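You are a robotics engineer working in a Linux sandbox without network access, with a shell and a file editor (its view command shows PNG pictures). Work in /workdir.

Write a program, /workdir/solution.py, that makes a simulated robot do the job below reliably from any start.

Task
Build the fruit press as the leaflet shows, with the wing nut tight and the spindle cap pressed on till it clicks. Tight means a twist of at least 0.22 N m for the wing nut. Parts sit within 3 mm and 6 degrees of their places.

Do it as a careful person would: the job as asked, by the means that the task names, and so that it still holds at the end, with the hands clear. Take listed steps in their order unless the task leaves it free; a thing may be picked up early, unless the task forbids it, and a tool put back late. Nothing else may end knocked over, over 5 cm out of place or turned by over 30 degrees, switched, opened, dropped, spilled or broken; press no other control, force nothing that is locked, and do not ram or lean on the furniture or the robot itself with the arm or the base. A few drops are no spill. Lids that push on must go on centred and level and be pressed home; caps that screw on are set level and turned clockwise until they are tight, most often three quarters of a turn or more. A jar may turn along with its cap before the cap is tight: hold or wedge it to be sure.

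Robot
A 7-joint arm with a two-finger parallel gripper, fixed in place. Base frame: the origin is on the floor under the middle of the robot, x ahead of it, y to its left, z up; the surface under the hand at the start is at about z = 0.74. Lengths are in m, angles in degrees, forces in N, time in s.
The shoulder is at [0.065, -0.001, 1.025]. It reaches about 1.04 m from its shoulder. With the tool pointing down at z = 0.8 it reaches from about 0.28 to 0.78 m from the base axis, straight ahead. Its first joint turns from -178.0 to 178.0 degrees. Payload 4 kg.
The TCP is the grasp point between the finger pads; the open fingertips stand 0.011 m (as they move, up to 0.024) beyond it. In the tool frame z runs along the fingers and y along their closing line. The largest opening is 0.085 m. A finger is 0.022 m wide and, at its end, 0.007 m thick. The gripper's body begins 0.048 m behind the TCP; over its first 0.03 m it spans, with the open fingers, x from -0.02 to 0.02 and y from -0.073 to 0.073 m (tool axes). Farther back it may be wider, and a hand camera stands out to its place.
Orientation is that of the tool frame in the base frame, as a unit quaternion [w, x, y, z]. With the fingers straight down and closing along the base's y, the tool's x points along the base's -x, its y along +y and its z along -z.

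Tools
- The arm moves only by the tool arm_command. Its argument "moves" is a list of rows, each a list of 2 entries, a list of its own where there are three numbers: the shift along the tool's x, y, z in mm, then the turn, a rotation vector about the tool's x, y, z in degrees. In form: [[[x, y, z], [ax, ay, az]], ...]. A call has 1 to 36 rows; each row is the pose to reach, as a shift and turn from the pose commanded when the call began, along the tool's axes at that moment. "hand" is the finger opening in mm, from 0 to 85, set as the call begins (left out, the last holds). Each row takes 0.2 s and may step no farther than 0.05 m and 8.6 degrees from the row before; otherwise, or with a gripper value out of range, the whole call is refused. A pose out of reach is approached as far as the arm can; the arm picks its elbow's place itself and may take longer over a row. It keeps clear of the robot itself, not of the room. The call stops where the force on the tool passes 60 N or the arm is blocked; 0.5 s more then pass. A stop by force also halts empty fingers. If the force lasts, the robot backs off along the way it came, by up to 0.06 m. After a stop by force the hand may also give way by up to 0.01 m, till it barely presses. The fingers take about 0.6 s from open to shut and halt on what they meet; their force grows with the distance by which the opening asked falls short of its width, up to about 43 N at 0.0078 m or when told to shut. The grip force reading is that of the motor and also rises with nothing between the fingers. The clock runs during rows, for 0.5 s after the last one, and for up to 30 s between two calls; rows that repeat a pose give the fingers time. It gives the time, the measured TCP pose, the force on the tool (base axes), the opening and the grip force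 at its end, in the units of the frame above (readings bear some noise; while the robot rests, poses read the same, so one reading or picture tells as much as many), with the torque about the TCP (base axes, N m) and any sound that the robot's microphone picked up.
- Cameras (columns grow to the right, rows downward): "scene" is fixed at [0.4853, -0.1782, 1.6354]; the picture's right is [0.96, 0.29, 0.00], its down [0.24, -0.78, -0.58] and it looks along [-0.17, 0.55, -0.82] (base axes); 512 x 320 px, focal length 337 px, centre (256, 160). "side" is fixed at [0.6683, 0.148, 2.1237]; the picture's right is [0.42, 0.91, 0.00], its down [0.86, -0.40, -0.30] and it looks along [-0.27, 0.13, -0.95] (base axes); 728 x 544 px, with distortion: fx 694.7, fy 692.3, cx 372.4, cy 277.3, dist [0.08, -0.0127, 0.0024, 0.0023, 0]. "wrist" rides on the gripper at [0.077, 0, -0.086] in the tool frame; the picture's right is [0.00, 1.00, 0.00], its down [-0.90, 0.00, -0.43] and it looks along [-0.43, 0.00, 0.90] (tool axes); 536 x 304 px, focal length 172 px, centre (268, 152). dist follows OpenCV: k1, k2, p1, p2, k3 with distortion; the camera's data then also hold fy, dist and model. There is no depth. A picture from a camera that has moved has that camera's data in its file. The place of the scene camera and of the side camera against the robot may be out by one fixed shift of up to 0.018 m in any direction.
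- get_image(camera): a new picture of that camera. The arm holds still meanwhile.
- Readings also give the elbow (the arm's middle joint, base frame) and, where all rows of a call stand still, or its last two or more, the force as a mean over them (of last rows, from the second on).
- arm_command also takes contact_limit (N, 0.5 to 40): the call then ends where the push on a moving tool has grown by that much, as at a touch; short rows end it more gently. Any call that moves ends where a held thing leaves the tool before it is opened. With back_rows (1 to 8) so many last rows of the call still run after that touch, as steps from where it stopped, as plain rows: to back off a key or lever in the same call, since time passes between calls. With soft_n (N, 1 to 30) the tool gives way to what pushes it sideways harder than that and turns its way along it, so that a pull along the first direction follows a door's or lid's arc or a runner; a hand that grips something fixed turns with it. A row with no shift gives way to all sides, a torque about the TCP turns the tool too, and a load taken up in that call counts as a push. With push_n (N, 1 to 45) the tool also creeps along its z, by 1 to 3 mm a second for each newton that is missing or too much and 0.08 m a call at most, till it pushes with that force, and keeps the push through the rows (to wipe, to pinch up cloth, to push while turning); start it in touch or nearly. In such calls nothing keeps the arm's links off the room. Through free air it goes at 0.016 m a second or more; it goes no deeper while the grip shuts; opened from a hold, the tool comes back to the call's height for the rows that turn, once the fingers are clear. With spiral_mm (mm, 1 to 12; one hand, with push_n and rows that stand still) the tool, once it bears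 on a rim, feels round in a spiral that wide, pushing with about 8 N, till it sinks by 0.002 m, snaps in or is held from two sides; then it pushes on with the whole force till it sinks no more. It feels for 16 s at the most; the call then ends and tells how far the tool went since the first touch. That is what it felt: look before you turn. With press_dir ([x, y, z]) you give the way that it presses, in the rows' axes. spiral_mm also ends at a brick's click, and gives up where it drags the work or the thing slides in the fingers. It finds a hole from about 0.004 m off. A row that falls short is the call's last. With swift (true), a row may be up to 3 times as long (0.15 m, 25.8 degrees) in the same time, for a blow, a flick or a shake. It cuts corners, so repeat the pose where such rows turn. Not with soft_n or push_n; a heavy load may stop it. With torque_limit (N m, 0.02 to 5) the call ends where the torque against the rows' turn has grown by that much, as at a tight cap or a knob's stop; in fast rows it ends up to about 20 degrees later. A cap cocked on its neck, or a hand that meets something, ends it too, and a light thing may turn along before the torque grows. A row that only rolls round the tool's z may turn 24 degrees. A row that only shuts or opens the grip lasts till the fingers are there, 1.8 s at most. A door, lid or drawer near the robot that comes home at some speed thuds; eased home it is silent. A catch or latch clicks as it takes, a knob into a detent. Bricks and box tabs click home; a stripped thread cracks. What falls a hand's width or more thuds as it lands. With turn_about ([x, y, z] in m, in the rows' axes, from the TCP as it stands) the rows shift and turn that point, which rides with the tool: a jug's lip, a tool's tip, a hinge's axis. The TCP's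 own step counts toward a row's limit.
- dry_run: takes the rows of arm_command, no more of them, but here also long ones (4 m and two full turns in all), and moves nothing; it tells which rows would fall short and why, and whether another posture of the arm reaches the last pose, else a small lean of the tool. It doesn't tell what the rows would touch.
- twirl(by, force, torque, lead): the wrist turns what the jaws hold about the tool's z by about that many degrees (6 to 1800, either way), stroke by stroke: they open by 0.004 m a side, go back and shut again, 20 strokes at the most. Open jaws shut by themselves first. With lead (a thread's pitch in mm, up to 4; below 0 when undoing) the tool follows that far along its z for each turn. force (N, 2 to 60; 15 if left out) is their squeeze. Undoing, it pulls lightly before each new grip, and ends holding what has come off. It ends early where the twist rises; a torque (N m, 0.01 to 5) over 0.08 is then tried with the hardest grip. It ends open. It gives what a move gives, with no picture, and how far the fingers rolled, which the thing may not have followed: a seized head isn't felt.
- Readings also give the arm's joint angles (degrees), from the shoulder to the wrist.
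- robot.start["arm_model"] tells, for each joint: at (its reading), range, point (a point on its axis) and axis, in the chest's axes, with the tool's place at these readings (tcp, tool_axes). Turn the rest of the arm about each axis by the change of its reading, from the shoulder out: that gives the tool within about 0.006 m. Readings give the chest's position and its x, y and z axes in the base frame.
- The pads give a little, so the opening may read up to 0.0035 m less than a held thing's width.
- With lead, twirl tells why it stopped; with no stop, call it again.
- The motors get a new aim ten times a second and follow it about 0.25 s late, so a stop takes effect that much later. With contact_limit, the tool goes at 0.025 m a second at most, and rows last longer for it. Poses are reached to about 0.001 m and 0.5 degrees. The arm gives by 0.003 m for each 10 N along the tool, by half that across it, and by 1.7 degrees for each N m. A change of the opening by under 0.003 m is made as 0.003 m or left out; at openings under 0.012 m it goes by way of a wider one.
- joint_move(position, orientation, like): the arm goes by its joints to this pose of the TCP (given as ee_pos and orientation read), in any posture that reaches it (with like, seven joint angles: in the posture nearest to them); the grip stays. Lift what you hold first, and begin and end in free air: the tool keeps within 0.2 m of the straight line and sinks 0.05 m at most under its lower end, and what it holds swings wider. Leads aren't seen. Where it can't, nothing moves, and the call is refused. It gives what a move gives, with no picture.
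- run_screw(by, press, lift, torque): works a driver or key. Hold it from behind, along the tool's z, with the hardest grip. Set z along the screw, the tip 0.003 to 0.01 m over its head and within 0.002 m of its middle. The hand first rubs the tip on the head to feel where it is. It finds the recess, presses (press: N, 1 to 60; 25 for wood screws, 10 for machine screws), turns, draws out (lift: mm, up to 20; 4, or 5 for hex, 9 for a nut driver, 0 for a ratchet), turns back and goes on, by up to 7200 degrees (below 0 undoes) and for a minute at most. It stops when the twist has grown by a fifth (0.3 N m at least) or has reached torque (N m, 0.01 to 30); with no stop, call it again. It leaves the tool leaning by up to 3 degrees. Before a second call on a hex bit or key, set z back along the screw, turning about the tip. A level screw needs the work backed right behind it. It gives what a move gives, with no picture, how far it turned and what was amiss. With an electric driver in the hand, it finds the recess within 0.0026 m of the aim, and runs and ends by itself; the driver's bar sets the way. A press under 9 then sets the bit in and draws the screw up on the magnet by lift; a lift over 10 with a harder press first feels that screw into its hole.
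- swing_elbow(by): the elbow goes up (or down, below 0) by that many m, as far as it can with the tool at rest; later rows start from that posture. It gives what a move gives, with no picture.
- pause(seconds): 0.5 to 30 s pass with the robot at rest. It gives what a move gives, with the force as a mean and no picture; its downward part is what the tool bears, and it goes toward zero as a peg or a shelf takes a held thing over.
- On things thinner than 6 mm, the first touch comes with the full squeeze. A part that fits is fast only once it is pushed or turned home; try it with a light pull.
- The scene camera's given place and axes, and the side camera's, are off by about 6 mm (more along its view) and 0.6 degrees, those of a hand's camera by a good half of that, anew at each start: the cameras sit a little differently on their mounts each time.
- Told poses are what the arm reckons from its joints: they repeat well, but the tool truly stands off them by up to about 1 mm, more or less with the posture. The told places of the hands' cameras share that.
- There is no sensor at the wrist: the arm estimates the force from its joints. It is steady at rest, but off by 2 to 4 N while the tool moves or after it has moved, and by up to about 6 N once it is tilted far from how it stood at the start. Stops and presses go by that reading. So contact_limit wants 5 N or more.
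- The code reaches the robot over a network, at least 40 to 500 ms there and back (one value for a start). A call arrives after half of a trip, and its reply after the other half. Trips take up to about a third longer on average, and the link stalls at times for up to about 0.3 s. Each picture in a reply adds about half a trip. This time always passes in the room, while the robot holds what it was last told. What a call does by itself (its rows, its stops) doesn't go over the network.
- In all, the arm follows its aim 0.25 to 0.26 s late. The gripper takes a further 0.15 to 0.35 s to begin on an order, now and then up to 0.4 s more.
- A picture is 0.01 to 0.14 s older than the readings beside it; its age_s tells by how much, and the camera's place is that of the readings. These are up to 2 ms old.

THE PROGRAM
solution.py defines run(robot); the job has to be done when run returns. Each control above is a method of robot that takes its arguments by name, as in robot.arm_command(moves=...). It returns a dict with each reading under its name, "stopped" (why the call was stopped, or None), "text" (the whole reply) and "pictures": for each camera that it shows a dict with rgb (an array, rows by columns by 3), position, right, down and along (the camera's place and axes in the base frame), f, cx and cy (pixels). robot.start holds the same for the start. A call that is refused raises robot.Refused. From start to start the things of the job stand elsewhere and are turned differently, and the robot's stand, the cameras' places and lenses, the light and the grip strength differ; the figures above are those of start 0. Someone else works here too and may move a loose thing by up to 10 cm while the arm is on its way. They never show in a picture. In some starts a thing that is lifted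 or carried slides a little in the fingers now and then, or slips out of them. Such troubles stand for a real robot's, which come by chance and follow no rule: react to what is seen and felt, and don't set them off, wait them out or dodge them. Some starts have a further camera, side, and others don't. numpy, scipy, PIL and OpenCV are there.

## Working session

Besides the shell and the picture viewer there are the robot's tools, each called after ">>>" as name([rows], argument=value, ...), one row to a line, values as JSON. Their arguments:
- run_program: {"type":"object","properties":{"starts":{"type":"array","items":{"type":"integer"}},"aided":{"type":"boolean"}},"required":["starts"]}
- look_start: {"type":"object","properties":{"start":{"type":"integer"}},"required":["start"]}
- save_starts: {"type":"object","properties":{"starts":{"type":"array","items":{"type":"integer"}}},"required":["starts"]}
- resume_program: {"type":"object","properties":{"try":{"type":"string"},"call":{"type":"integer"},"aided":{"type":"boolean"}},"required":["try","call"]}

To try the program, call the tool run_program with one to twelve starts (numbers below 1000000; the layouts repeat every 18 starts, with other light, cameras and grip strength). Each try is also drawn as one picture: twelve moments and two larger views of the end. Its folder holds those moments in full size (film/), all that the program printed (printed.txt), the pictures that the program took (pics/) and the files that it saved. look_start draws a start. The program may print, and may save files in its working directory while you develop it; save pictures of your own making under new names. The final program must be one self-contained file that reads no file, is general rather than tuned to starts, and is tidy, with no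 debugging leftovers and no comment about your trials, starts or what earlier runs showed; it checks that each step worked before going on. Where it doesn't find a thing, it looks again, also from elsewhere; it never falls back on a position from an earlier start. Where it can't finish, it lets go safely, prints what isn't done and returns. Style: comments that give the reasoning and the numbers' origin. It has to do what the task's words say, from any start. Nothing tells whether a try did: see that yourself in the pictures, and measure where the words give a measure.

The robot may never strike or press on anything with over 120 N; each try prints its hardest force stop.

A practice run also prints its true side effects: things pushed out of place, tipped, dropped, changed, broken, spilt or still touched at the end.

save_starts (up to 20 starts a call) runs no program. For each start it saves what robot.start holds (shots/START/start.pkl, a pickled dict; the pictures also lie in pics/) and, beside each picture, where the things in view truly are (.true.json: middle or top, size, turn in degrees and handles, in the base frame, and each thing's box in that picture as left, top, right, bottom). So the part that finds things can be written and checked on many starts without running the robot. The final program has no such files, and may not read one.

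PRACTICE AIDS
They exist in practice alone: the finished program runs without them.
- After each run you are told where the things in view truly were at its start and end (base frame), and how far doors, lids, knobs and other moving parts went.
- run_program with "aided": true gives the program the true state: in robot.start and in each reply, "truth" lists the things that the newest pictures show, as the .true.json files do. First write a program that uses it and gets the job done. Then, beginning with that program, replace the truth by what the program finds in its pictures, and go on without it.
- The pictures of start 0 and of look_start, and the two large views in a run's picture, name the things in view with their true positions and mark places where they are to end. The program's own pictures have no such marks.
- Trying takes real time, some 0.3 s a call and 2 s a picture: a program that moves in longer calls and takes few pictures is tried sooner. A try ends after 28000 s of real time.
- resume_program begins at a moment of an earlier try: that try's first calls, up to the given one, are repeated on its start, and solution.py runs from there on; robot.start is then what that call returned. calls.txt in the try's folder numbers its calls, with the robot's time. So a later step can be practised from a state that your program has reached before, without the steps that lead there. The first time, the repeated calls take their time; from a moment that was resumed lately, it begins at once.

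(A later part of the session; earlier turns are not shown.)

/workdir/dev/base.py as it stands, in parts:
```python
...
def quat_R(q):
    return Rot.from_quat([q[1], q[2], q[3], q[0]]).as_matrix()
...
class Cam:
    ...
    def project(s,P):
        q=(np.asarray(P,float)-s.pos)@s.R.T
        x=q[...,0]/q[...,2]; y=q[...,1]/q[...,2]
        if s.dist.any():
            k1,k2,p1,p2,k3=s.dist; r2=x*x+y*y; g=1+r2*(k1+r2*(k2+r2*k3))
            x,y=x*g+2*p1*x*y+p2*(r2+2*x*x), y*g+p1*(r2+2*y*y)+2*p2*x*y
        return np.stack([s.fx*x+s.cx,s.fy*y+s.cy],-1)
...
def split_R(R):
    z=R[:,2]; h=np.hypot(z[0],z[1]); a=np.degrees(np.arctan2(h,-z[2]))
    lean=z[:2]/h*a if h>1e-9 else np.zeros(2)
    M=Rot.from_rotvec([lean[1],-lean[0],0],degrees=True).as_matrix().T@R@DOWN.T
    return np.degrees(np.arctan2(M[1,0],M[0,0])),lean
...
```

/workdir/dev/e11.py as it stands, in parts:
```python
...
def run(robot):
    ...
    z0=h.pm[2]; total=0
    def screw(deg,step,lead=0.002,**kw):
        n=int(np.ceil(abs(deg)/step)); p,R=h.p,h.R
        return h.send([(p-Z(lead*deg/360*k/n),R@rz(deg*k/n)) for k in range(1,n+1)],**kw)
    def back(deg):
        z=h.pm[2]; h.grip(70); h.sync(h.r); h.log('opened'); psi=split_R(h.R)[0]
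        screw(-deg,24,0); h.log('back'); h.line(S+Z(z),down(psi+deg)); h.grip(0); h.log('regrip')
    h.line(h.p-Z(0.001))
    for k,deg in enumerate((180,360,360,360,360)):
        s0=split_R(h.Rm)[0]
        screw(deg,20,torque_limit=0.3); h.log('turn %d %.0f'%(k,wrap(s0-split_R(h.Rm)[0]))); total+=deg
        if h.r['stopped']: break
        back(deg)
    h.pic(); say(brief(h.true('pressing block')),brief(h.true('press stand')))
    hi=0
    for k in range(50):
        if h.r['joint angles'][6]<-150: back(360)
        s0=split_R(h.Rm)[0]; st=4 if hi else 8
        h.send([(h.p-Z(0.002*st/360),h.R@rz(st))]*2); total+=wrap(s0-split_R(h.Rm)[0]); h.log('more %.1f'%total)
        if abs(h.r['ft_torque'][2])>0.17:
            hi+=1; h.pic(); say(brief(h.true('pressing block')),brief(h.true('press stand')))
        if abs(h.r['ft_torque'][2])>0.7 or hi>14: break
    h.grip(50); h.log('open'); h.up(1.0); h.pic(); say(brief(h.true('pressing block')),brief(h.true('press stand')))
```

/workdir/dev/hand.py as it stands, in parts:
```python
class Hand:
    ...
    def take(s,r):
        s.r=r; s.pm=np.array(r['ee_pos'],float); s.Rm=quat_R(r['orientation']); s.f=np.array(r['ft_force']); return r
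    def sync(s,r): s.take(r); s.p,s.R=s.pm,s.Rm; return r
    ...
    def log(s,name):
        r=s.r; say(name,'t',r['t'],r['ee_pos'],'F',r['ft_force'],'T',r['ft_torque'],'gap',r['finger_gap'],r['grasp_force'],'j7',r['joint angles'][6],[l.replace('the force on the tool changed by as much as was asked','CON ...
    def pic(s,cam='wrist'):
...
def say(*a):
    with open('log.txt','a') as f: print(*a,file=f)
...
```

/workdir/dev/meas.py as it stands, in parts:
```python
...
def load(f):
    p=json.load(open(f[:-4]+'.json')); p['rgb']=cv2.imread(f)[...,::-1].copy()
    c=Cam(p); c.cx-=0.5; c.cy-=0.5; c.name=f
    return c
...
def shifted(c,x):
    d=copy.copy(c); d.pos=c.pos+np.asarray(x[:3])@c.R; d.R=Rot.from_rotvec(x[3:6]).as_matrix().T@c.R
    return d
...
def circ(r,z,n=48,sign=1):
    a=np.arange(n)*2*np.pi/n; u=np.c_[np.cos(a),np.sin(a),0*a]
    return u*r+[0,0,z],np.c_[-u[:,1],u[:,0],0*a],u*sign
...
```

```bash
cd /workdir; cat runs/013_start0/log.txt | cut -c1-200
```

```text
plate t 327.9 [0.5558, 0.1035, 0.8279] F [0.9, -2.1, 0.2] T [0.33, 0.17, -0.04] gap 0.0255 43.2 j7 -18.2 []
lifted t 330.8 [0.5552, 0.1036, 1.0052] F [0.1, -1.7, -4.5] T [0.37, 0.36, -0.17] gap 0.0255 42.8 j7 -45.7 ['out of reach, approached as far as the arm can: row 5 (row 5: joint 6 at its end (1 is at t
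seat t 342.9 [0.3479, 0.4842, 0.8941] F [-0.5, -1.7, 1.8] T [-0.06, 0.14, -0.02] gap 0.0255 42.9 j7 -96.2 ['stopped in row 17: CONTACT']
block t 357.1 [0.427, 0.3404, 0.7667] F [-0.2, 0.6, -0.4] T [-0.14, -0.08, 0.05] gap 0.0319 43.6 j7 -26.2 []
lifted t 359.8 [0.4262, 0.3404, 0.9998] F [0.3, -0.6, -0.8] T [0.05, 0.11, 0.05] gap 0.0319 42.6 j7 -16.1 []
seat t 368.0 [0.3469, 0.4887, 0.9177] F [-0.5, -0.6, 0.8] T [0.03, 0.06, -0.01] gap 0.0319 42.3 j7 -113.9 ['stopped in row 16: CONTACT']
collar t 378.5 [0.2045, 0.5696, 0.7658] F [1.1, -0.3, -0.9] T [0.06, 0.13, -0.01] gap 0.0312 42.6 j7 -130.9 []
lifted t 380.5 [0.205, 0.5695, 0.9999] F [1.0, 0.4, -1.6] T [0.02, 0.19, 0.0] gap 0.0312 42.6 j7 -127.2 []
seat t 386.4 [0.3471, 0.489, 0.9367] F [-0.4, -0.7, 1.1] T [-0.01, -0.04, 0.03] gap 0.0312 42.1 j7 -112.4 ['stopped in row 11: CONTACT']
nut t 397.5 [0.3012, 0.2574, 0.7654] F [0.5, 0.6, 1.5] T [-0.22, 0.14, 0.08] gap 0.0255 42.5 j7 -49.6 []
lifted t 399.4 [0.3014, 0.2569, 1.0001] F [-0.7, 0.0, -2.4] T [-0.07, -0.14, 0.03] gap 0.0255 42.6 j7 -30.2 []
nut on t 410.8 [0.3467, 0.4879, 0.9567] F [-0.3, 0.5, 2.0] T [-0.09, -0.04, 0.03] gap 0.0255 42.4 j7 119.8 ['stopped in row 18: CONTACT']
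turn 0 -180 t 415.0 [0.3466, 0.4882, 0.956] F [-0.4, -2.6, 2.2] T [0.02, -0.07, 0.07] gap 0.0255 42.8 j7 -0.6 []
opened t 416.7 [0.3465, 0.4882, 0.9553] F [0.5, -0.8, 1.1] T [0.05, -0.02, 0.16] gap 0.0703 0.0 j7 -0.6 []
back t 420.5 [0.3455, 0.4876, 0.9556] F [1.0, -0.7, -0.6] T [0.18, 0.2, 0.01] gap 0.0703 0.1 j7 117.9 []
regrip t 423.4 [0.3464, 0.4881, 0.9561] F [1.1, -2.0, -0.6] T [-0.09, 0.02, -0.01] gap 0.0255 42.5 j7 118.2 []
turn 1 -0 t 429.4 [0.3463, 0.4881, 0.9541] F [1.4, -2.3, 0.0] T [0.05, 0.11, -0.07] gap 0.0255 42.8 j7 -170.8 []
opened t 431.0 [0.346, 0.4884, 0.9543] F [0.4, -0.7, 0.2] T [0.03, 0.1, -0.08] gap 0.0699 0.0 j7 -170.8 []
back t 437.0 [0.3461, 0.4881, 0.9543] F [0.3, -0.1, -0.4] T [-0.03, 0.06, -0.12] gap 0.0699 0.0 j7 120.5 []
regrip t 439.8 [0.3467, 0.4881, 0.9538] F [0.3, -0.3, 0.1] T [-0.1, -0.01, 0.02] gap 0.0255 43.0 j7 120.4 []
turn 2 0 t 445.9 [0.3469, 0.4884, 0.9521] F [1.6, -1.7, 1.0] T [0.07, 0.28, 0.01] gap 0.0255 42.7 j7 -171.2 []
opened t 447.6 [0.3469, 0.4887, 0.9521] F [1.6, -0.9, -0.3] T [0.0, 0.25, 0.02] gap 0.0703 0.1 j7 -171.3 []
back t 453.8 [0.3474, 0.4885, 0.9517] F [1.0, -0.3, 0.5] T [0.02, 0.13, 0.04] gap 0.0703 0.1 j7 119.8 []
regrip t 456.5 [0.3466, 0.4877, 0.9519] F [0.9, -1.3, -1.1] T [0.13, 0.1, 0.03] gap 0.0255 43.0 j7 120.0 []
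turn 3 0 t 462.6 [0.3462, 0.488, 0.9501] F [0.7, -1.6, 1.2] T [0.07, 0.0, 0.08] gap 0.0255 43.0 j7 -171.0 []
opened t 464.3 [0.3461, 0.4881, 0.9502] F [0.4, -0.7, 1.4] T [0.06, 0.0, 0.1] gap 0.0699 0.1 j7 -171.0 []
back t 470.3 [0.347, 0.4882, 0.9503] F [0.5, -0.5, 0.0] T [0.07, 0.08, 0.03] gap 0.0699 0.1 j7 118.4 []
regrip t 473.1 [0.3471, 0.4882, 0.9496] F [0.3, 0.1, 0.1] T [-0.13, 0.01, 0.04] gap 0.0255 43.0 j7 118.2 []
turn 4 0 t 479.3 [0.3474, 0.4884, 0.9482] F [-0.4, 1.4, -0.1] T [-0.11, -0.01, -0.03] gap 0.0239 42.5 j7 -171.8 []
opened t 480.8 [0.347, 0.488, 0.9481] F [1.3, 0.2, 0.3] T [-0.12, 0.27, 0.03] gap 0.0707 0.0 j7 -171.4 []
back t 487.0 [0.3479, 0.4878, 0.9479] F [-0.3, -0.2, 0.0] T [0.01, -0.06, 0.03] gap 0.0707 0.1 j7 119.8 []
regrip t 489.5 [0.3467, 0.4881, 0.9483] F [-0.1, -0.5, 0.1] T [0.06, -0.02, 0.06] gap 0.0239 42.3 j7 119.2 []
[([0.346, 0.489, 0.901], 135.0, 0, [0.891, 0.911])] [([0.337, 0.479, 0.847], -45.0, 0, [0.74, 0.955])]
more 1627.5 t 491.0 [0.3467, 0.4881, 0.9483] F [0.6, -0.3, 0.4] T [-0.06, 0.12, -0.02] gap 0.0239 42.2 j7 112.3 []
more 1635.5 t 492.1 [0.3467, 0.488, 0.9482] F [0.3, 0.2, -0.3] T [0.06, -0.03, 0.06] gap 0.0239 43.1 j7 105.0 []
more 1643.7 t 493.2 [0.3467, 0.488, 0.9482] F [1.0, -0.6, -0.1] T [0.04, 0.22, 0.01] gap 0.0239 42.8 j7 97.7 []
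more 1651.7 t 494.4 [0.3467, 0.488, 0.9481] F [-0.2, 0.1, 0.0] T [-0.12, 0.0, -0.03] gap 0.0239 42.7 j7 90.4 []
more 1659.8 t 495.6 [0.3467, 0.488, 0.9481] F [-0.4, 0.5, -1.0] T [-0.11, -0.05, 0.04] gap 0.0239 43.0 j7 83.2 []
more 1667.7 t 496.7 [0.3468, 0.4879, 0.948] F [0.4, -3.6, 0.6] T [-0.12, -0.01, 0.0] gap 0.0239 43.3 j7 75.5 []
more 1675.5 t 497.9 [0.3468, 0.4879, 0.948] F [0.3, -3.9, -0.2] T [0.22, -0.05, 0.09] gap 0.0239 42.9 j7 68.5 []
more 1683.8 t 499.0 [0.3468, 0.4879, 0.948] F [0.6, -3.9, 0.6] T [0.0, 0.08, 0.06] gap 0.0239 42.6 j7 61.1 []
more 1691.6 t 500.1 [0.3467, 0.4878, 0.9479] F [0.8, -3.7, 0.4] T [-0.06, 0.17, -0.12] gap 0.0239 42.5 j7 54.1 []
more 1699.8 t 501.3 [0.3467, 0.4878, 0.9479] F [0.4, -3.3, 1.0] T [-0.08, 0.06, -0.01] gap 0.0239 42.9 j7 46.8 []
more 1708.0 t 502.4 [0.3467, 0.4878, 0.9478] F [-1.0, -2.5, 0.6] T [0.07, -0.18, 0.09] gap 0.0239 42.8 j7 39.6 []
more 1715.6 t 503.6 [0.3466, 0.4878, 0.9478] F [0.9, -2.9, 0.0] T [-0.06, 0.14, 0.01] gap 0.0239 42.4 j7 32.8 []
more 1724.1 t 504.8 [0.3466, 0.4878, 0.9478] F [0.1, -4.0, 0.0] T [0.06, 0.02, -0.06] gap 0.0239 42.9 j7 24.6 []
more 1731.6 t 505.9 [0.3465, 0.4878, 0.9477] F [0.5, -3.7, -0.2] T [-0.01, 0.06, 0.03] gap 0.0239 43.1 j7 17.8 []
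more 1739.8 t 507.1 [0.3465, 0.4878, 0.9477] F [1.2, -3.4, 0.2] T [-0.08, 0.2, 0.06] gap 0.0239 42.6 j7 10.5 []
more 1747.9 t 508.2 [0.3464, 0.4878, 0.9477] F [0.9, -4.9, 0.7] T [0.06, 0.24, 0.09] gap 0.0239 42.8 j7 3.3 []
more 1755.8 t 509.4 [0.3464, 0.4878, 0.9476] F [0.1, -3.9, 0.4] T [0.01, 0.06, -0.01] gap 0.0239 43.3 j7 -3.5 []
more 1763.7 t 510.5 [0.3463, 0.4879, 0.9476] F [1.0, -3.6, 0.8] T [0.08, 0.2, 0.03] gap 0.0239 42.5 j7 -10.6 []
more 1771.7 t 511.7 [0.3463, 0.4879, 0.9475] F [1.6, -1.8, 1.3] T [0.06, 0.3, -0.07] gap 0.0239 42.8 j7 -17.6 []
more 1779.8 t 513.6 [0.3463, 0.4879, 0.9475] F [-1.4, -1.6, 0.8] T [0.03, 0.19, -0.05] gap 0.0239 43.2 j7 -24.7 []
more 1787.7 t 514.8 [0.3463, 0.4879, 0.9475] F [-1.2, -1.6, -0.2] T [-0.05, 0.07, 0.03] gap 0.0239 43.2 j7 -31.6 []
more 1795.6 t 515.9 [0.3463, 0.488, 0.9475] F [-1.2, -1.8, 0.1] T [0.0, 0.09, 0.04] gap 0.0239 42.4 j7 -39.3 []
more 1803.6 t 517.1 [0.3463, 0.488, 0.9474] F [-2.1, -0.7, 0.2] T [-0.13, 0.2, 0.05] gap 0.0239 43.0 j7 -46.4 []
more 1811.6 t 518.2 [0.3463, 0.488, 0.9474] F [-2.7, -0.5, 0.1] T [-0.08, 0.19, -0.06] gap 0.0239 42.7 j7 -53.4 []
more 1819.8 t 519.4 [0.3463, 0.488, 0.9474] F [-1.6, -1.0, 0.0] T [0.0, 0.42, 0.03] gap 0.0239 42.8 j7 -60.6 []
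more 1827.7 t 520.6 [0.3466, 0.4881, 0.9471] F [-1.4, -0.7, -0.6] T [-0.16, 0.4, -0.01] gap 0.0239 42.8 j7 -67.5 []
more 1835.6 t 521.7 [0.3466, 0.4882, 0.9471] F [-1.8, -2.9, -1.1] T [0.15, 0.4, -0.03] gap 0.0239 43.1 j7 -74.5 []
more 1843.8 t 522.9 [0.3466, 0.4882, 0.9471] F [-2.4, -2.0, 0.7] T [0.07, 0.32, 0.1] gap 0.0239 42.6 j7 -81.7 []
more 1851.7 t 524.0 [0.3466, 0.4882, 0.947] F [-2.7, -1.3, 0.1] T [0.0, -0.12, 0.05] gap 0.0239 42.5 j7 -88.7 []
more 1859.6 t 525.2 [0.3466, 0.4883, 0.947] F [-1.7, -0.6, 0.1] T [-0.28, 0.33, 0.15] gap 0.0239 42.7 j7 -95.7 []
more 1867.7 t 526.3 [0.3466, 0.4883, 0.9469] F [-3.1, -1.8, 0.3] T [0.06, 0.08, 0.03] gap 0.0239 42.5 j7 -102.9 []
more 1875.7 t 527.4 [0.3466, 0.4883, 0.9469] F [-3.9, -2.4, -0.2] T [0.17, -0.11, 0.13] gap 0.0239 42.3 j7 -109.9 []
more 1883.7 t 528.6 [0.3467, 0.4884, 0.9469] F [-3.1, -1.3, -0.2] T [0.21, 0.04, 0.0] gap 0.0239 43.3 j7 -117.7 []
more 1891.5 t 529.7 [0.3467, 0.4884, 0.9468] F [-2.0, -1.6, -1.0] T [0.16, 0.04, 0.09] gap 0.0239 43.5 j7 -124.7 []
more 1899.5 t 530.9 [0.3467, 0.4884, 0.9468] F [-2.8, -2.8, -0.6] T [0.39, -0.09, 0.05] gap 0.0239 42.7 j7 -131.8 []
more 1907.6 t 532.0 [0.3467, 0.4884, 0.9467] F [-2.6, -2.5, 0.7] T [-0.03, -0.03, 0.06] gap 0.0239 42.4 j7 -138.9 []
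more 1915.5 t 533.2 [0.3468, 0.4884, 0.9467] F [-2.2, -2.4, 0.2] T [0.1, 0.2, 0.09] gap 0.0239 43.3 j7 -146.0 []
more 1923.9 t 534.3 [0.3468, 0.4884, 0.9467] F [-2.2, -1.8, 0.1] T [0.12, 0.09, -0.03] gap 0.0239 41.9 j7 -153.3 []
opened t 536.8 [0.3469, 0.4888, 0.9449] F [-0.2, -0.3, -0.2] T [0.04, 0.02, 0.04] gap 0.0707 0.0 j7 -153.4 []
back t 543.5 [0.3474, 0.488, 0.9472] F [0.7, -0.1, 0.2] T [0.06, 0.19, -0.06] gap 0.0707 0.1 j7 167.8 []
regrip t 546.0 [0.3469, 0.4881, 0.9493] F [-1.6, 0.6, -0.8] T [0.03, 0.1, -0.03] gap 0.0239 43.1 j7 168.1 []
more 1931.9 t 547.1 [0.347, 0.4881, 0.9493] F [0.0, 0.5, -1.6] T [-0.02, 0.02, 0.05] gap 0.0239 42.7 j7 160.6 []
more 1939.8 t 548.3 [0.347, 0.4882, 0.9492] F [0.5, 0.0, -1.7] T [-0.02, 0.08, 0.0] gap 0.0239 43.2 j7 153.2 []
more 1948.0 t 549.5 [0.347, 0.4881, 0.9492] F [0.7, 0.3, -1.3] T [-0.19, 0.1, -0.01] gap 0.0239 42.6 j7 145.1 []
more 1955.8 t 550.6 [0.3471, 0.4881, 0.9492] F [0.3, -0.1, -1.3] T [-0.04, -0.04, -0.04] gap 0.0239 42.8 j7 137.8 []
more 1963.8 t 551.7 [0.3471, 0.4881, 0.9491] F [0.5, -0.1, -0.3] T [0.12, 0.07, 0.05] gap 0.0239 42.7 j7 130.3 []
more 1972.1 t 552.9 [0.3471, 0.4881, 0.9491] F [0.6, -0.8, -0.6] T [0.07, 0.33, 0.01] gap 0.0239 42.2 j7 122.3 []
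more 1980.1 t 554.0 [0.3471, 0.4881, 0.9491] F [0.6, -0.4, -0.4] T [-0.03, 0.05, -0.04] gap 0.0239 42.6 j7 114.8 []
more 1987.9 t 555.2 [0.3471, 0.488, 0.949] F [1.1, -0.1, -0.7] T [-0.22, 0.14, -0.08] gap 0.0239 42.3 j7 107.6 []
more 1995.9 t 556.4 [0.3471, 0.488, 0.949] F [1.4, -1.3, -0.7] T [0.05, 0.26, 0.0] gap 0.0239 42.7 j7 99.6 []
more 2004.1 t 557.5 [0.3471, 0.488, 0.9489] F [0.5, 0.0, -0.6] T [0.02, 0.32, -0.04] gap 0.0239 43.3 j7 92.1 []
more 2012.1 t 558.7 [0.3471, 0.488, 0.9489] F [1.6, 0.3, -0.3] T [-0.29, 0.3, -0.01] gap 0.0239 42.8 j7 84.6 []
more 2019.7 t 559.8 [0.3471, 0.488, 0.9489] F [-0.4, -0.1, -1.1] T [0.12, 0.06, 0.05] gap 0.0239 42.7 j7 77.4 []
open t 561.1 [0.3471, 0.488, 0.9489] F [0.0, -0.2, -0.8] T [0.02, -0.02, 0.02] gap 0.0505 0.1 j7 76.9 []
[([0.346, 0.489, 0.901], 135.0, 0, [0.891, 0.911])] [([0.337, 0.479, 0.847], -45.0, 0, [0.74, 0.955])]
```

```bash
cd /workdir; ls runs/013_start0/pics runs/012_start0/pics | grep png; python3 -c "
import cv2,numpy as np,glob
fs=sorted(glob.glob('runs/013_start0/pics/*_wrist.png'))+sorted(glob.glob('runs/012_start0/pics/*_wrist.png'))
fs=fs[:4]+fs[4:8]
ims=[cv2.imread(f)[110:270,188:348] for f in fs]
ims=[cv2.resize((255*(i/255.)**0.6).astype(np.uint8),None,fx=2.5,fy=2.5,interpolation=cv2.INTER_CUBIC) for i in ims]
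cv2.imwrite('v/a.png',np.vstack([np.hstack(ims[:4]),np.hstack(ims[4:])]))
"
```

```text
211_wrist.png
253_wrist.png
255_wrist.png
274_wrist.png
276_wrist.png
279_wrist.png
282_wrist.png
285_wrist.png
288_wrist.png
291_wrist.png
295_wrist.png
298_wrist.png
211_wrist.png
253_wrist.png
255_wrist.png
285_wrist.png
345_wrist.png
```

View /workdir/v/a.png

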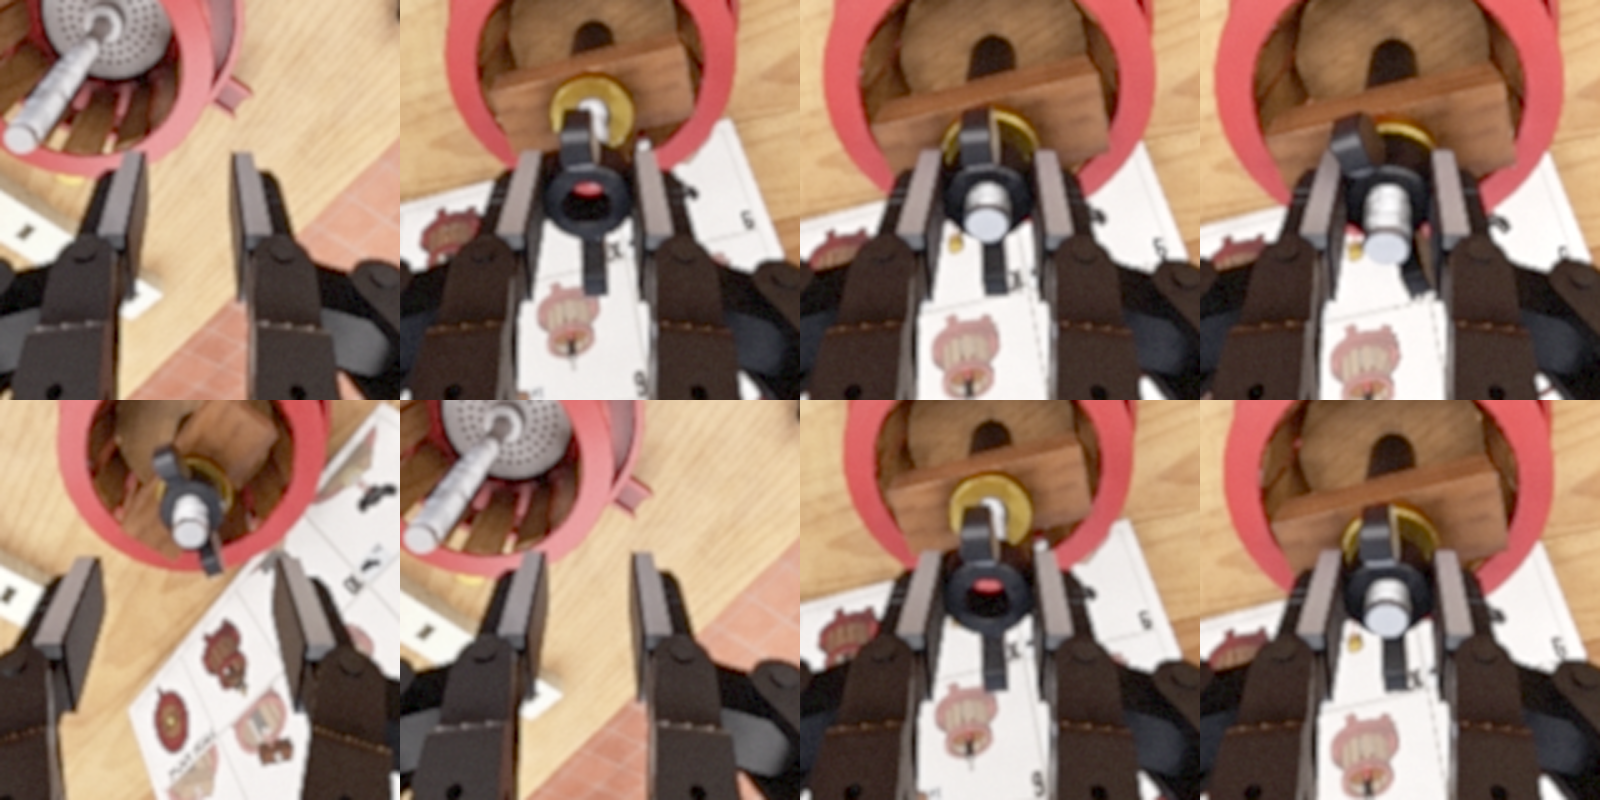

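```bash
cd /workdir; cat > dev/m5.py <<'EOF'
from meas import *
x=np.load('/workdir/dev/cal0.npy')
ims=[]
for f in ['013_start0/pics/255','012_start0/pics/274','013_start0/pics/285','013_start0/pics/345']:
    c=shifted(load('/workdir/runs/%s_wrist.png'%f),x); c.rgb=(255*(c.rgb/255.)**0.5).astype(np.uint8)
    S=np.array([0.3468,0.4883,0]); k=8
    uv=c.project(S+[0,0,0.94]); x0,y0=(uv-32).astype(int)
    im=cv2.resize(c.rgb[y0:y0+64,x0:x0+64,::-1],None,fx=k,fy=k,interpolation=cv2.INTER_CUBIC)
    for z,r,col in((0.955,0.005,(255,0,0)),(0.946,0.012,(0,255,0)),(0.941,0.012,(0,255,255)),(0.936,0.012,(0,0,255)),(0.921,0.016,(255,0,255))):
        for u,v in (c.project(circ(r,z,40)[0]+S)-[x0,y0]+.5)*k-.5: cv2.circle(im,(int(u),int(v)),1,col,-1)
    ims.append(im)
cv2.imwrite('/workdir/v/a.png',np.vstack([np.hstack(ims[:2]),np.hstack(ims[2:])]))
EOF
cd dev; python3 m5.py
```

```text
(no output)
```

View /workdir/v/a.png

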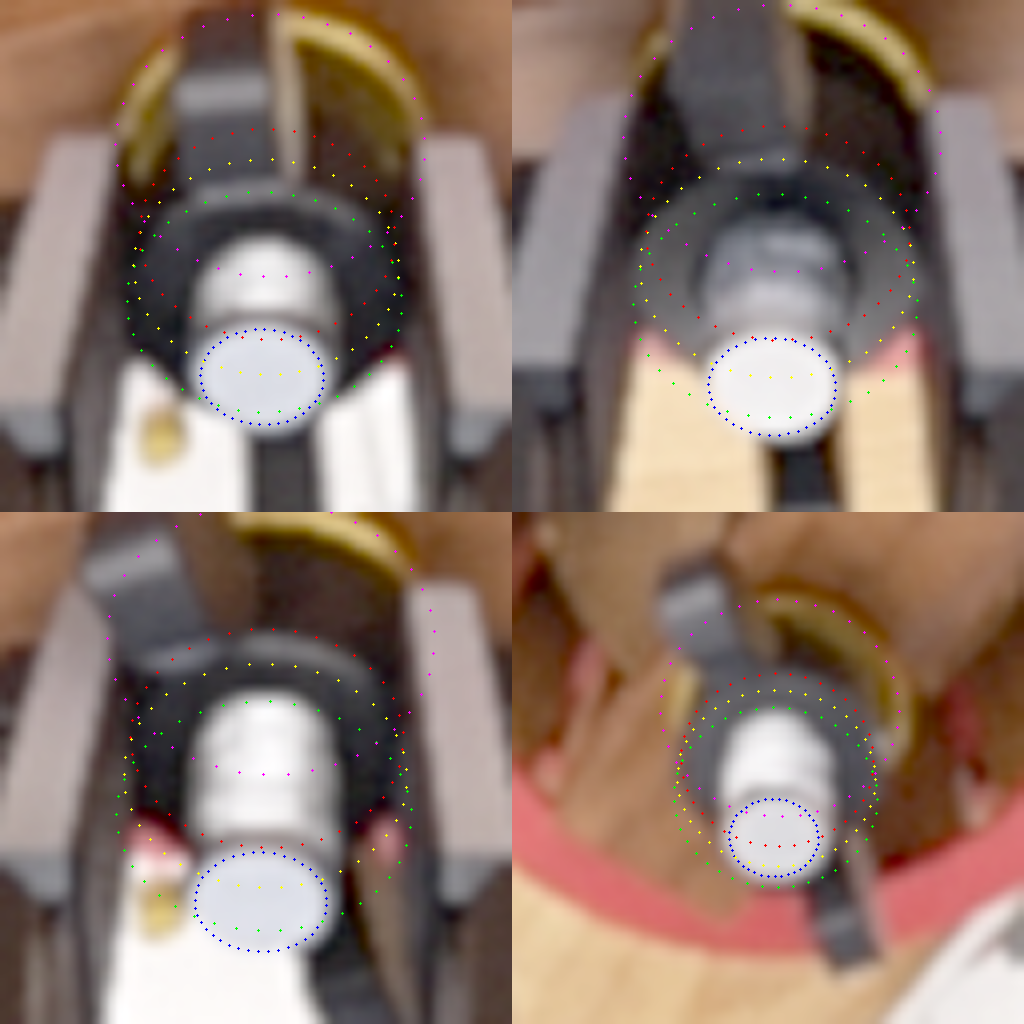

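```bash
cd /workdir; python3 - <<'EOF'
s=open('dev/e11.py').read()
s=s.replace("(180,360,360,360,360)","(180,360,360,360,360,360)").replace("lead=0.002","lead=0.00175").replace("0.002*st/360","0.00175*st/360").replace("if h.r['joint angles'][6]<-150: back(360)","if h.r['joint angles'][6]<-140: back(180)").replace("range(50)","range(70)")
s=s.replace("h.log('more %.1f'%total)","say('more %.1f'%total,h.r['ee_pos'][2],h.r['ft_force'][2],h.r['ft_torque'][2],h.r['finger_gap'],[l for l in h.r['text'].split('\\n') if 'heard' in l])")
open('dev/e12.py','w').write(s)
EOF
cat dev/base.py dev/hand.py dev/e12.py > solution.py
```

```text
(no output)
```

>>> resume_program(try="runs/008_start0", call=174, aided=true)

```text
start 0: the program ran to its end; ended at 555 s after 117 calls; force stops 0; side effects: none; picture: runs/014_start0/film.png
truly, at the start (base frame, m): press stand middle [0.337, 0.479, 0.847], turned -45.0 degrees; drain disc middle [0.146, 0.418, 0.752], turned -35.0 degrees; pressing plate middle [0.551, 0.105, 0.782], turned -156.0 degrees; basket hoop middle [0.061, 0.736, 0.748], turned -133.0 degrees; pressing block middle [0.426, 0.34, 0.75], turned -136.0 degrees; thrust collar middle [0.205, 0.57, 0.745], turned -10.0 degrees; oak stave middle [0.22, 0.682, 0.793], turned -53.0 degrees; oak stave middle [0.491, 0.283, 0.793], turned -45.0 degrees; oak stave middle [0.115, 0.602, 0.793], turned -53.0 degrees; oak stave middle [0.397, 0.19, 0.793], turned -45.0 degrees; oak stave middle [0.522, 0.314, 0.793], turned -45.0 degrees; oak stave middle [0.15, 0.629, 0.793], turned -53.0 degrees; oak stave middle [0.428, 0.221, 0.793], turned -45.0 degrees; oak stave middle [0.045, 0.549, 0.793], turned -53.0 degrees; oak stave middle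 [0.185, 0.656, 0.793], turned -53.0 degrees; oak stave middle [0.459, 0.252, 0.793], turned -45.0 degrees
truly, at the end (base frame, m): press stand middle [0.337, 0.479, 0.847], turned -45.0 degrees; drain disc middle [0.346, 0.489, 0.794], turned -86.0 degrees; pressing plate middle [0.346, 0.489, 0.848], turned 154.0 degrees; basket hoop middle [0.346, 0.487, 0.872], turned -134.0 degrees; pressing block middle [0.347, 0.489, 0.901], turned 134.0 degrees; thrust collar middle [0.346, 0.489, 0.916], turned -11.0 degrees; oak stave middle [0.29, 0.473, 0.829], turned -75.0 degrees; oak stave middle [0.387, 0.529, 0.829], turned -45.0 degrees; oak stave middle [0.361, 0.432, 0.829], turned 15.0 degrees; oak stave middle [0.305, 0.53, 0.829], turned -135.0 degrees; oak stave middle [0.402, 0.503, 0.829], turned -75.0 degrees; oak stave middle [0.331, 0.432, 0.829], turned -15.0 degrees; oak stave middle [0.331, 0.545, 0.829], turned 15.0 degrees; oak stave middle [0.402, 0.473, 0.829], turned -105.0 degrees; oak stave middle [0.305, 0.447, 0.829], turned -45.0 degrees; oak stave middle [0.361, 0.544, 0.829], turned -15.0 degrees
```

```bash
cd /workdir; cat runs/014_start0/log.txt | cut -c1-200 | grep -v "^opened\|^back"
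```

```text
plate t 328.1 [0.5556, 0.104, 0.8278] F [1.0, -1.4, -0.9] T [0.32, 0.29, 0.13] gap 0.0255 42.3 j7 -18.0 []
lifted t 331.1 [0.5553, 0.1033, 1.0065] F [0.4, -0.8, -3.5] T [0.2, 0.34, 0.04] gap 0.0255 42.5 j7 -47.6 ['out of reach, approached as far as the arm can: row 5 (row 5: joint 6 at its end (1 is at the
seat t 343.1 [0.3478, 0.4849, 0.894] F [0.3, -2.0, 0.4] T [0.15, 0.21, 0.09] gap 0.0255 43.0 j7 -102.3 ['stopped in row 17: CONTACT']
block t 356.3 [0.4261, 0.3399, 0.7662] F [-0.2, 0.3, 0.5] T [-0.07, -0.02, 0.09] gap 0.0319 42.5 j7 -30.4 []
lifted t 358.2 [0.4262, 0.3409, 0.9999] F [0.1, 0.4, -1.5] T [-0.13, 0.03, 0.07] gap 0.0319 43.5 j7 -19.2 []
seat t 366.6 [0.347, 0.4891, 0.9171] F [0.6, -1.2, 2.5] T [-0.01, 0.0, 0.0] gap 0.0319 43.5 j7 -116.1 ['stopped in row 15: CONTACT']
collar t 377.3 [0.2051, 0.5691, 0.7656] F [-0.2, -0.5, 1.8] T [0.05, -0.07, 0.11] gap 0.0312 43.2 j7 -133.8 []
lifted t 379.3 [0.2048, 0.5689, 1.0008] F [0.5, 0.1, -1.0] T [-0.09, 0.08, -0.06] gap 0.0312 42.4 j7 -129.6 []
seat t 385.1 [0.3467, 0.4884, 0.9365] F [0.7, 0.1, 1.5] T [-0.02, 0.07, -0.01] gap 0.0312 42.1 j7 -115.2 ['stopped in row 11: CONTACT']
nut t 396.5 [0.301, 0.257, 0.766] F [0.2, -0.2, 0.6] T [0.04, 0.02, 0.08] gap 0.0258 43.2 j7 -57.9 []
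lifted t 398.5 [0.3009, 0.2581, 1.0002] F [0.2, 0.2, -2.3] T [-0.13, 0.03, -0.02] gap 0.0255 42.7 j7 -33.5 []
nut on t 409.8 [0.3471, 0.4883, 0.9577] F [0.7, -1.0, 1.7] T [0.12, 0.18, 0.06] gap 0.0251 42.8 j7 116.6 ['stopped in row 18: CONTACT']
turn 0 -180 t 414.0 [0.3468, 0.4883, 0.9567] F [0.4, -3.2, 2.2] T [0.18, 0.11, 0.08] gap 0.0239 42.9 j7 -4.3 []
regrip t 421.9 [0.3469, 0.4882, 0.9571] F [0.6, -0.7, -0.7] T [0.13, 0.17, 0.02] gap 0.0239 42.0 j7 117.1 []
turn 1 0 t 427.9 [0.3467, 0.488, 0.9554] F [0.6, -1.6, 0.6] T [0.01, -0.01, 0.06] gap 0.0239 42.4 j7 -171.0 []
regrip t 438.6 [0.347, 0.4881, 0.9554] F [0.9, -0.2, 0.2] T [-0.02, 0.13, -0.08] gap 0.0239 42.8 j7 119.6 []
turn 2 0 t 448.1 [0.3468, 0.4883, 0.9537] F [0.2, -1.1, -0.4] T [0.07, 0.1, 0.05] gap 0.0239 42.9 j7 -171.5 []
regrip t 458.7 [0.3465, 0.488, 0.9541] F [0.8, -0.2, 2.3] T [0.05, 0.11, -0.03] gap 0.0239 42.5 j7 118.3 []
turn 3 -0 t 464.8 [0.3465, 0.4881, 0.9522] F [0.4, -0.1, 1.3] T [-0.1, -0.07, 0.0] gap 0.0239 42.6 j7 -171.0 []
regrip t 475.0 [0.347, 0.4882, 0.952] F [0.9, -0.9, 0.0] T [0.28, 0.18, 0.05] gap 0.0239 42.6 j7 119.4 []
turn 4 -0 t 481.0 [0.3465, 0.4881, 0.9503] F [0.6, -1.3, -0.7] T [0.05, 0.03, 0.03] gap 0.0239 43.0 j7 -171.1 []
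regrip t 490.9 [0.3465, 0.488, 0.9501] F [0.7, -0.1, 1.0] T [0.0, 0.21, 0.01] gap 0.0239 42.7 j7 117.6 []
turn 5 0 t 496.9 [0.3465, 0.4882, 0.9481] F [-2.8, -3.3, -0.2] T [0.02, -0.21, -0.01] gap 0.0239 42.2 j7 -170.7 []
regrip t 507.4 [0.3471, 0.4882, 0.948] F [-0.3, -1.0, -0.5] T [-0.1, -0.08, -0.02] gap 0.0239 43.0 j7 119.5 []
[([0.347, 0.489, 0.901], 135.0, 0, [0.891, 0.911])] [([0.337, 0.479, 0.847], -45.0, 0, [0.74, 0.955])]
more 1988.0 0.9479 0.1 0.01 0.0239 []
more 1996.0 0.9479 0.7 0.03 0.0239 []
more 2004.2 0.9479 0.1 0.11 0.0239 []
more 2012.0 0.9478 0.5 0.03 0.0239 []
more 2020.1 0.9478 0.1 0.05 0.0239 []
more 2028.0 0.9477 0.6 0.07 0.0239 []
more 2035.9 0.9477 1.6 -0.06 0.0239 []
more 2044.1 0.9477 0.5 -0.02 0.0239 []
more 2052.0 0.9476 -0.5 -0.04 0.0239 []
more 2060.1 0.9476 0.9 0.04 0.0239 []
more 2068.2 0.9476 -0.4 -0.1 0.0239 []
more 2076.1 0.9474 -0.8 -0.06 0.0239 []
more 2084.1 0.9474 0.7 0.01 0.0239 []
more 2092.2 0.9473 0.1 0.02 0.0239 []
more 2100.1 0.9473 -0.1 0.03 0.0239 []
more 2108.1 0.9473 -0.2 0.0 0.0239 []
more 2116.1 0.9472 -0.4 0.04 0.0239 []
more 2124.1 0.9472 -3.0 -0.02 0.0239 []
more 2132.1 0.9472 -2.8 0.03 0.0239 []
more 2140.0 0.9471 -3.7 0.01 0.0239 []
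more 2148.1 0.9471 -2.2 0.12 0.0239 []
more 2156.0 0.9471 -3.2 -0.01 0.0239 []
more 2164.1 0.947 -3.3 0.08 0.0239 []
more 2172.0 0.947 -3.3 0.04 0.0239 []
more 2179.8 0.947 -2.0 0.12 0.0239 []
more 2187.8 0.947 -3.4 0.15 0.0239 []
more 2195.5 0.947 -2.8 0.4 0.0239 []
[([0.347, 0.489, 0.901], 135.0, 0, [0.891, 0.911])] [([0.337, 0.479, 0.847], -45.0, 0, [0.74, 0.955])]
more 2199.1 0.947 -3.0 0.41 0.0239 []
[([0.347, 0.489, 0.901], 135.0, 0, [0.891, 0.911])] [([0.337, 0.479, 0.847], -45.0, 0, [0.74, 0.955])]
more 2203.1 0.9471 -3.8 0.59 0.0239 []
[([0.347, 0.489, 0.901], 135.0, 0, [0.891, 0.911])] [([0.337, 0.479, 0.847], -45.0, 0, [0.74, 0.955])]
more 2207.0 0.9472 -2.5 0.55 0.0243 []
[([0.347, 0.489, 0.901], 135.0, 0, [0.891, 0.911])] [([0.337, 0.479, 0.847], -45.0, 0, [0.74, 0.955])]
more 2211.0 0.9473 -2.6 0.54 0.0247 []
[([0.347, 0.489, 0.901], 135.0, 0, [0.891, 0.911])] [([0.337, 0.479, 0.847], -45.0, 0, [0.74, 0.955])]
more 2215.0 0.9475 -0.6 0.53 0.0251 []
[([0.347, 0.489, 0.901], 135.0, 0, [0.891, 0.911])] [([0.337, 0.479, 0.847], -45.0, 0, [0.74, 0.955])]
more 2218.9 0.9476 0.2 0.56 0.0255 []
[([0.347, 0.489, 0.901], 135.0, 0, [0.891, 0.911])] [([0.337, 0.479, 0.847], -45.0, 0, [0.74, 0.955])]
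more 2222.8 0.9477 -0.9 0.83 0.0255 []
[([0.347, 0.489, 0.901], 134.0, 0, [0.891, 0.911])] [([0.337, 0.479, 0.847], -45.0, 0, [0.74, 0.955])]
open t 553.6 [0.3464, 0.4882, 0.9475] F [0.4, -0.7, 0.1] T [0.11, 0.1, -0.02] gap 0.0509 0.1 j7 -99.8 []
[([0.347, 0.489, 0.901], 134.0, 0, [0.891, 0.911])] [([0.337, 0.479, 0.847], -45.0, 0, [0.74, 0.955])]
```

```bash
cd /workdir; cat > dev/v1.py <<'EOF'
from meas import *
ims=[]
for k in range(18):
    c=load('/workdir/shots/%d/pics/000_side.png'%k)
    xs=np.arange(-0.25,1.05,0.004); X,Y=np.meshgrid(xs,xs[::-1]+0.05)
    uv=c.project(np.stack([X,Y,0*X+0.75],-1)).astype(np.float32)
    im=cv2.remap(c.rgb[...,::-1].copy(),uv[...,0],uv[...,1],cv2.INTER_LINEAR)
    cv2.putText(im,str(k),(5,20),0,0.7,(0,255,0),2); ims.append(im)
    s=pickle.load(open('/workdir/shots/%d/start.pkl'%k,'rb'))
    print(k,s['ee_pos'],np.round(split_R(quat_R(s['orientation']))[0]),s['joint angles'],s['chest position'])
cv2.imwrite('/workdir/v/a.png',np.vstack([np.hstack(ims[i:i+6]) for i in (0,6,12)]))
EOF
cd dev; python3 v1.py
```

```text
0 [0.1236, 0.4433, 1.0448] 0.0 [81.4, 19.5, -0.3, 82.9, 0.1, 77.6, 98.3] [0.0001, -0.0, 1.0249]
1 [-0.0085, 0.4599, 1.0203] 0.0 [95.2, 22.8, -4.6, 82.7, 1.8, 74.5, 80.1] [0.0001, 0.0, 1.0248]
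2 [0.2257, 0.4005, 1.0878] 0.0 [67.5, 16.6, 0.2, 78.9, -0.1, 84.4, 112.8] [0.0001, 0.0001, 1.0247]
3 [0.2988, 0.3496, 1.0582] 0.0 [54.6, 15.9, -1.1, 85.4, 0.3, 78.7, 124.2] [0.0003, 0.0001, 1.0248]
4 [0.4644, 0.2825, 1.0273] 0.0 [27.1, 26.9, -12.5, 75.5, 5.8, 78.2, 140.5] [0.0001, -0.0001, 1.025]
5 [0.2629, 0.4203, 1.0349] -0.0 [62.5, 22.4, -2.4, 80.4, 1.0, 77.1, 115.0] [-0.0001, -0.0, 1.0249]
6 [0.4362, 0.1442, 1.1059] 0.0 [-23.0, 24.3, -68.0, 80.0, 22.5, 90.4, 137.1] [0.0001, 0.0001, 1.0248]
7 [0.3232, 0.3266, 1.0548] 0.0 [51.0, 15.5, 0.1, 86.7, 0.0, 77.8, 129.0] [-0.0001, 0.0001, 1.0249]
8 [0.3311, 0.3187, 1.0465] 0.0 [49.6, 15.6, 0.2, 88.0, 0.0, 76.4, 130.6] [0.0002, -0.0, 1.0249]
9 [0.4389, 0.1368, 1.0983] 0.0 [-24.4, 24.3, -67.8, 81.3, 22.4, 89.1, 138.1] [0.0001, 0.0001, 1.0247]
10 [0.4187, 0.1318, 1.0776] -0.0 [-22.2, 17.1, -56.3, 88.4, 14.3, 82.1, 145.0] [0.0001, -0.0, 1.0248]
11 [0.0286, 0.3753, 1.0848] 0.0 [94.1, 9.0, -0.5, 89.4, 0.0, 81.6, 85.4] [-0.0001, 0.0001, 1.0247]
12 [-0.044, 0.374, 1.0716] 0.0 [82.4, 12.8, -29.1, 88.9, 6.4, 79.8, 68.0] [0.0, -0.0, 1.0248]
13 [0.2875, 0.3597, 1.0604] 0.0 [56.3, 16.2, -1.7, 84.7, 0.5, 79.2, 122.0] [0.0001, -0.0001, 1.0248]
14 [0.4455, 0.1141, 1.1069] 0.0 [-28.8, 25.4, -71.3, 80.0, 24.0, 91.2, 140.0] [-0.0002, -0.0, 1.0247]
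15 [0.1176, 0.4443, 1.0434] 0.0 [82.5, 19.5, 0.2, 83.0, 0.0, 77.3, 97.9] [0.0001, 0.0, 1.0249]
16 [0.1914, 0.4183, 1.0774] -0.0 [72.8, 17.5, 0.8, 79.7, -0.3, 82.8, 107.8] [-0.0, -0.0001, 1.0248]
17 [0.1608, 0.431, 1.0597] 0.0 [73.0, 18.6, -5.2, 81.5, 1.7, 79.9, 101.8] [-0.0, -0.0, 1.025]
```

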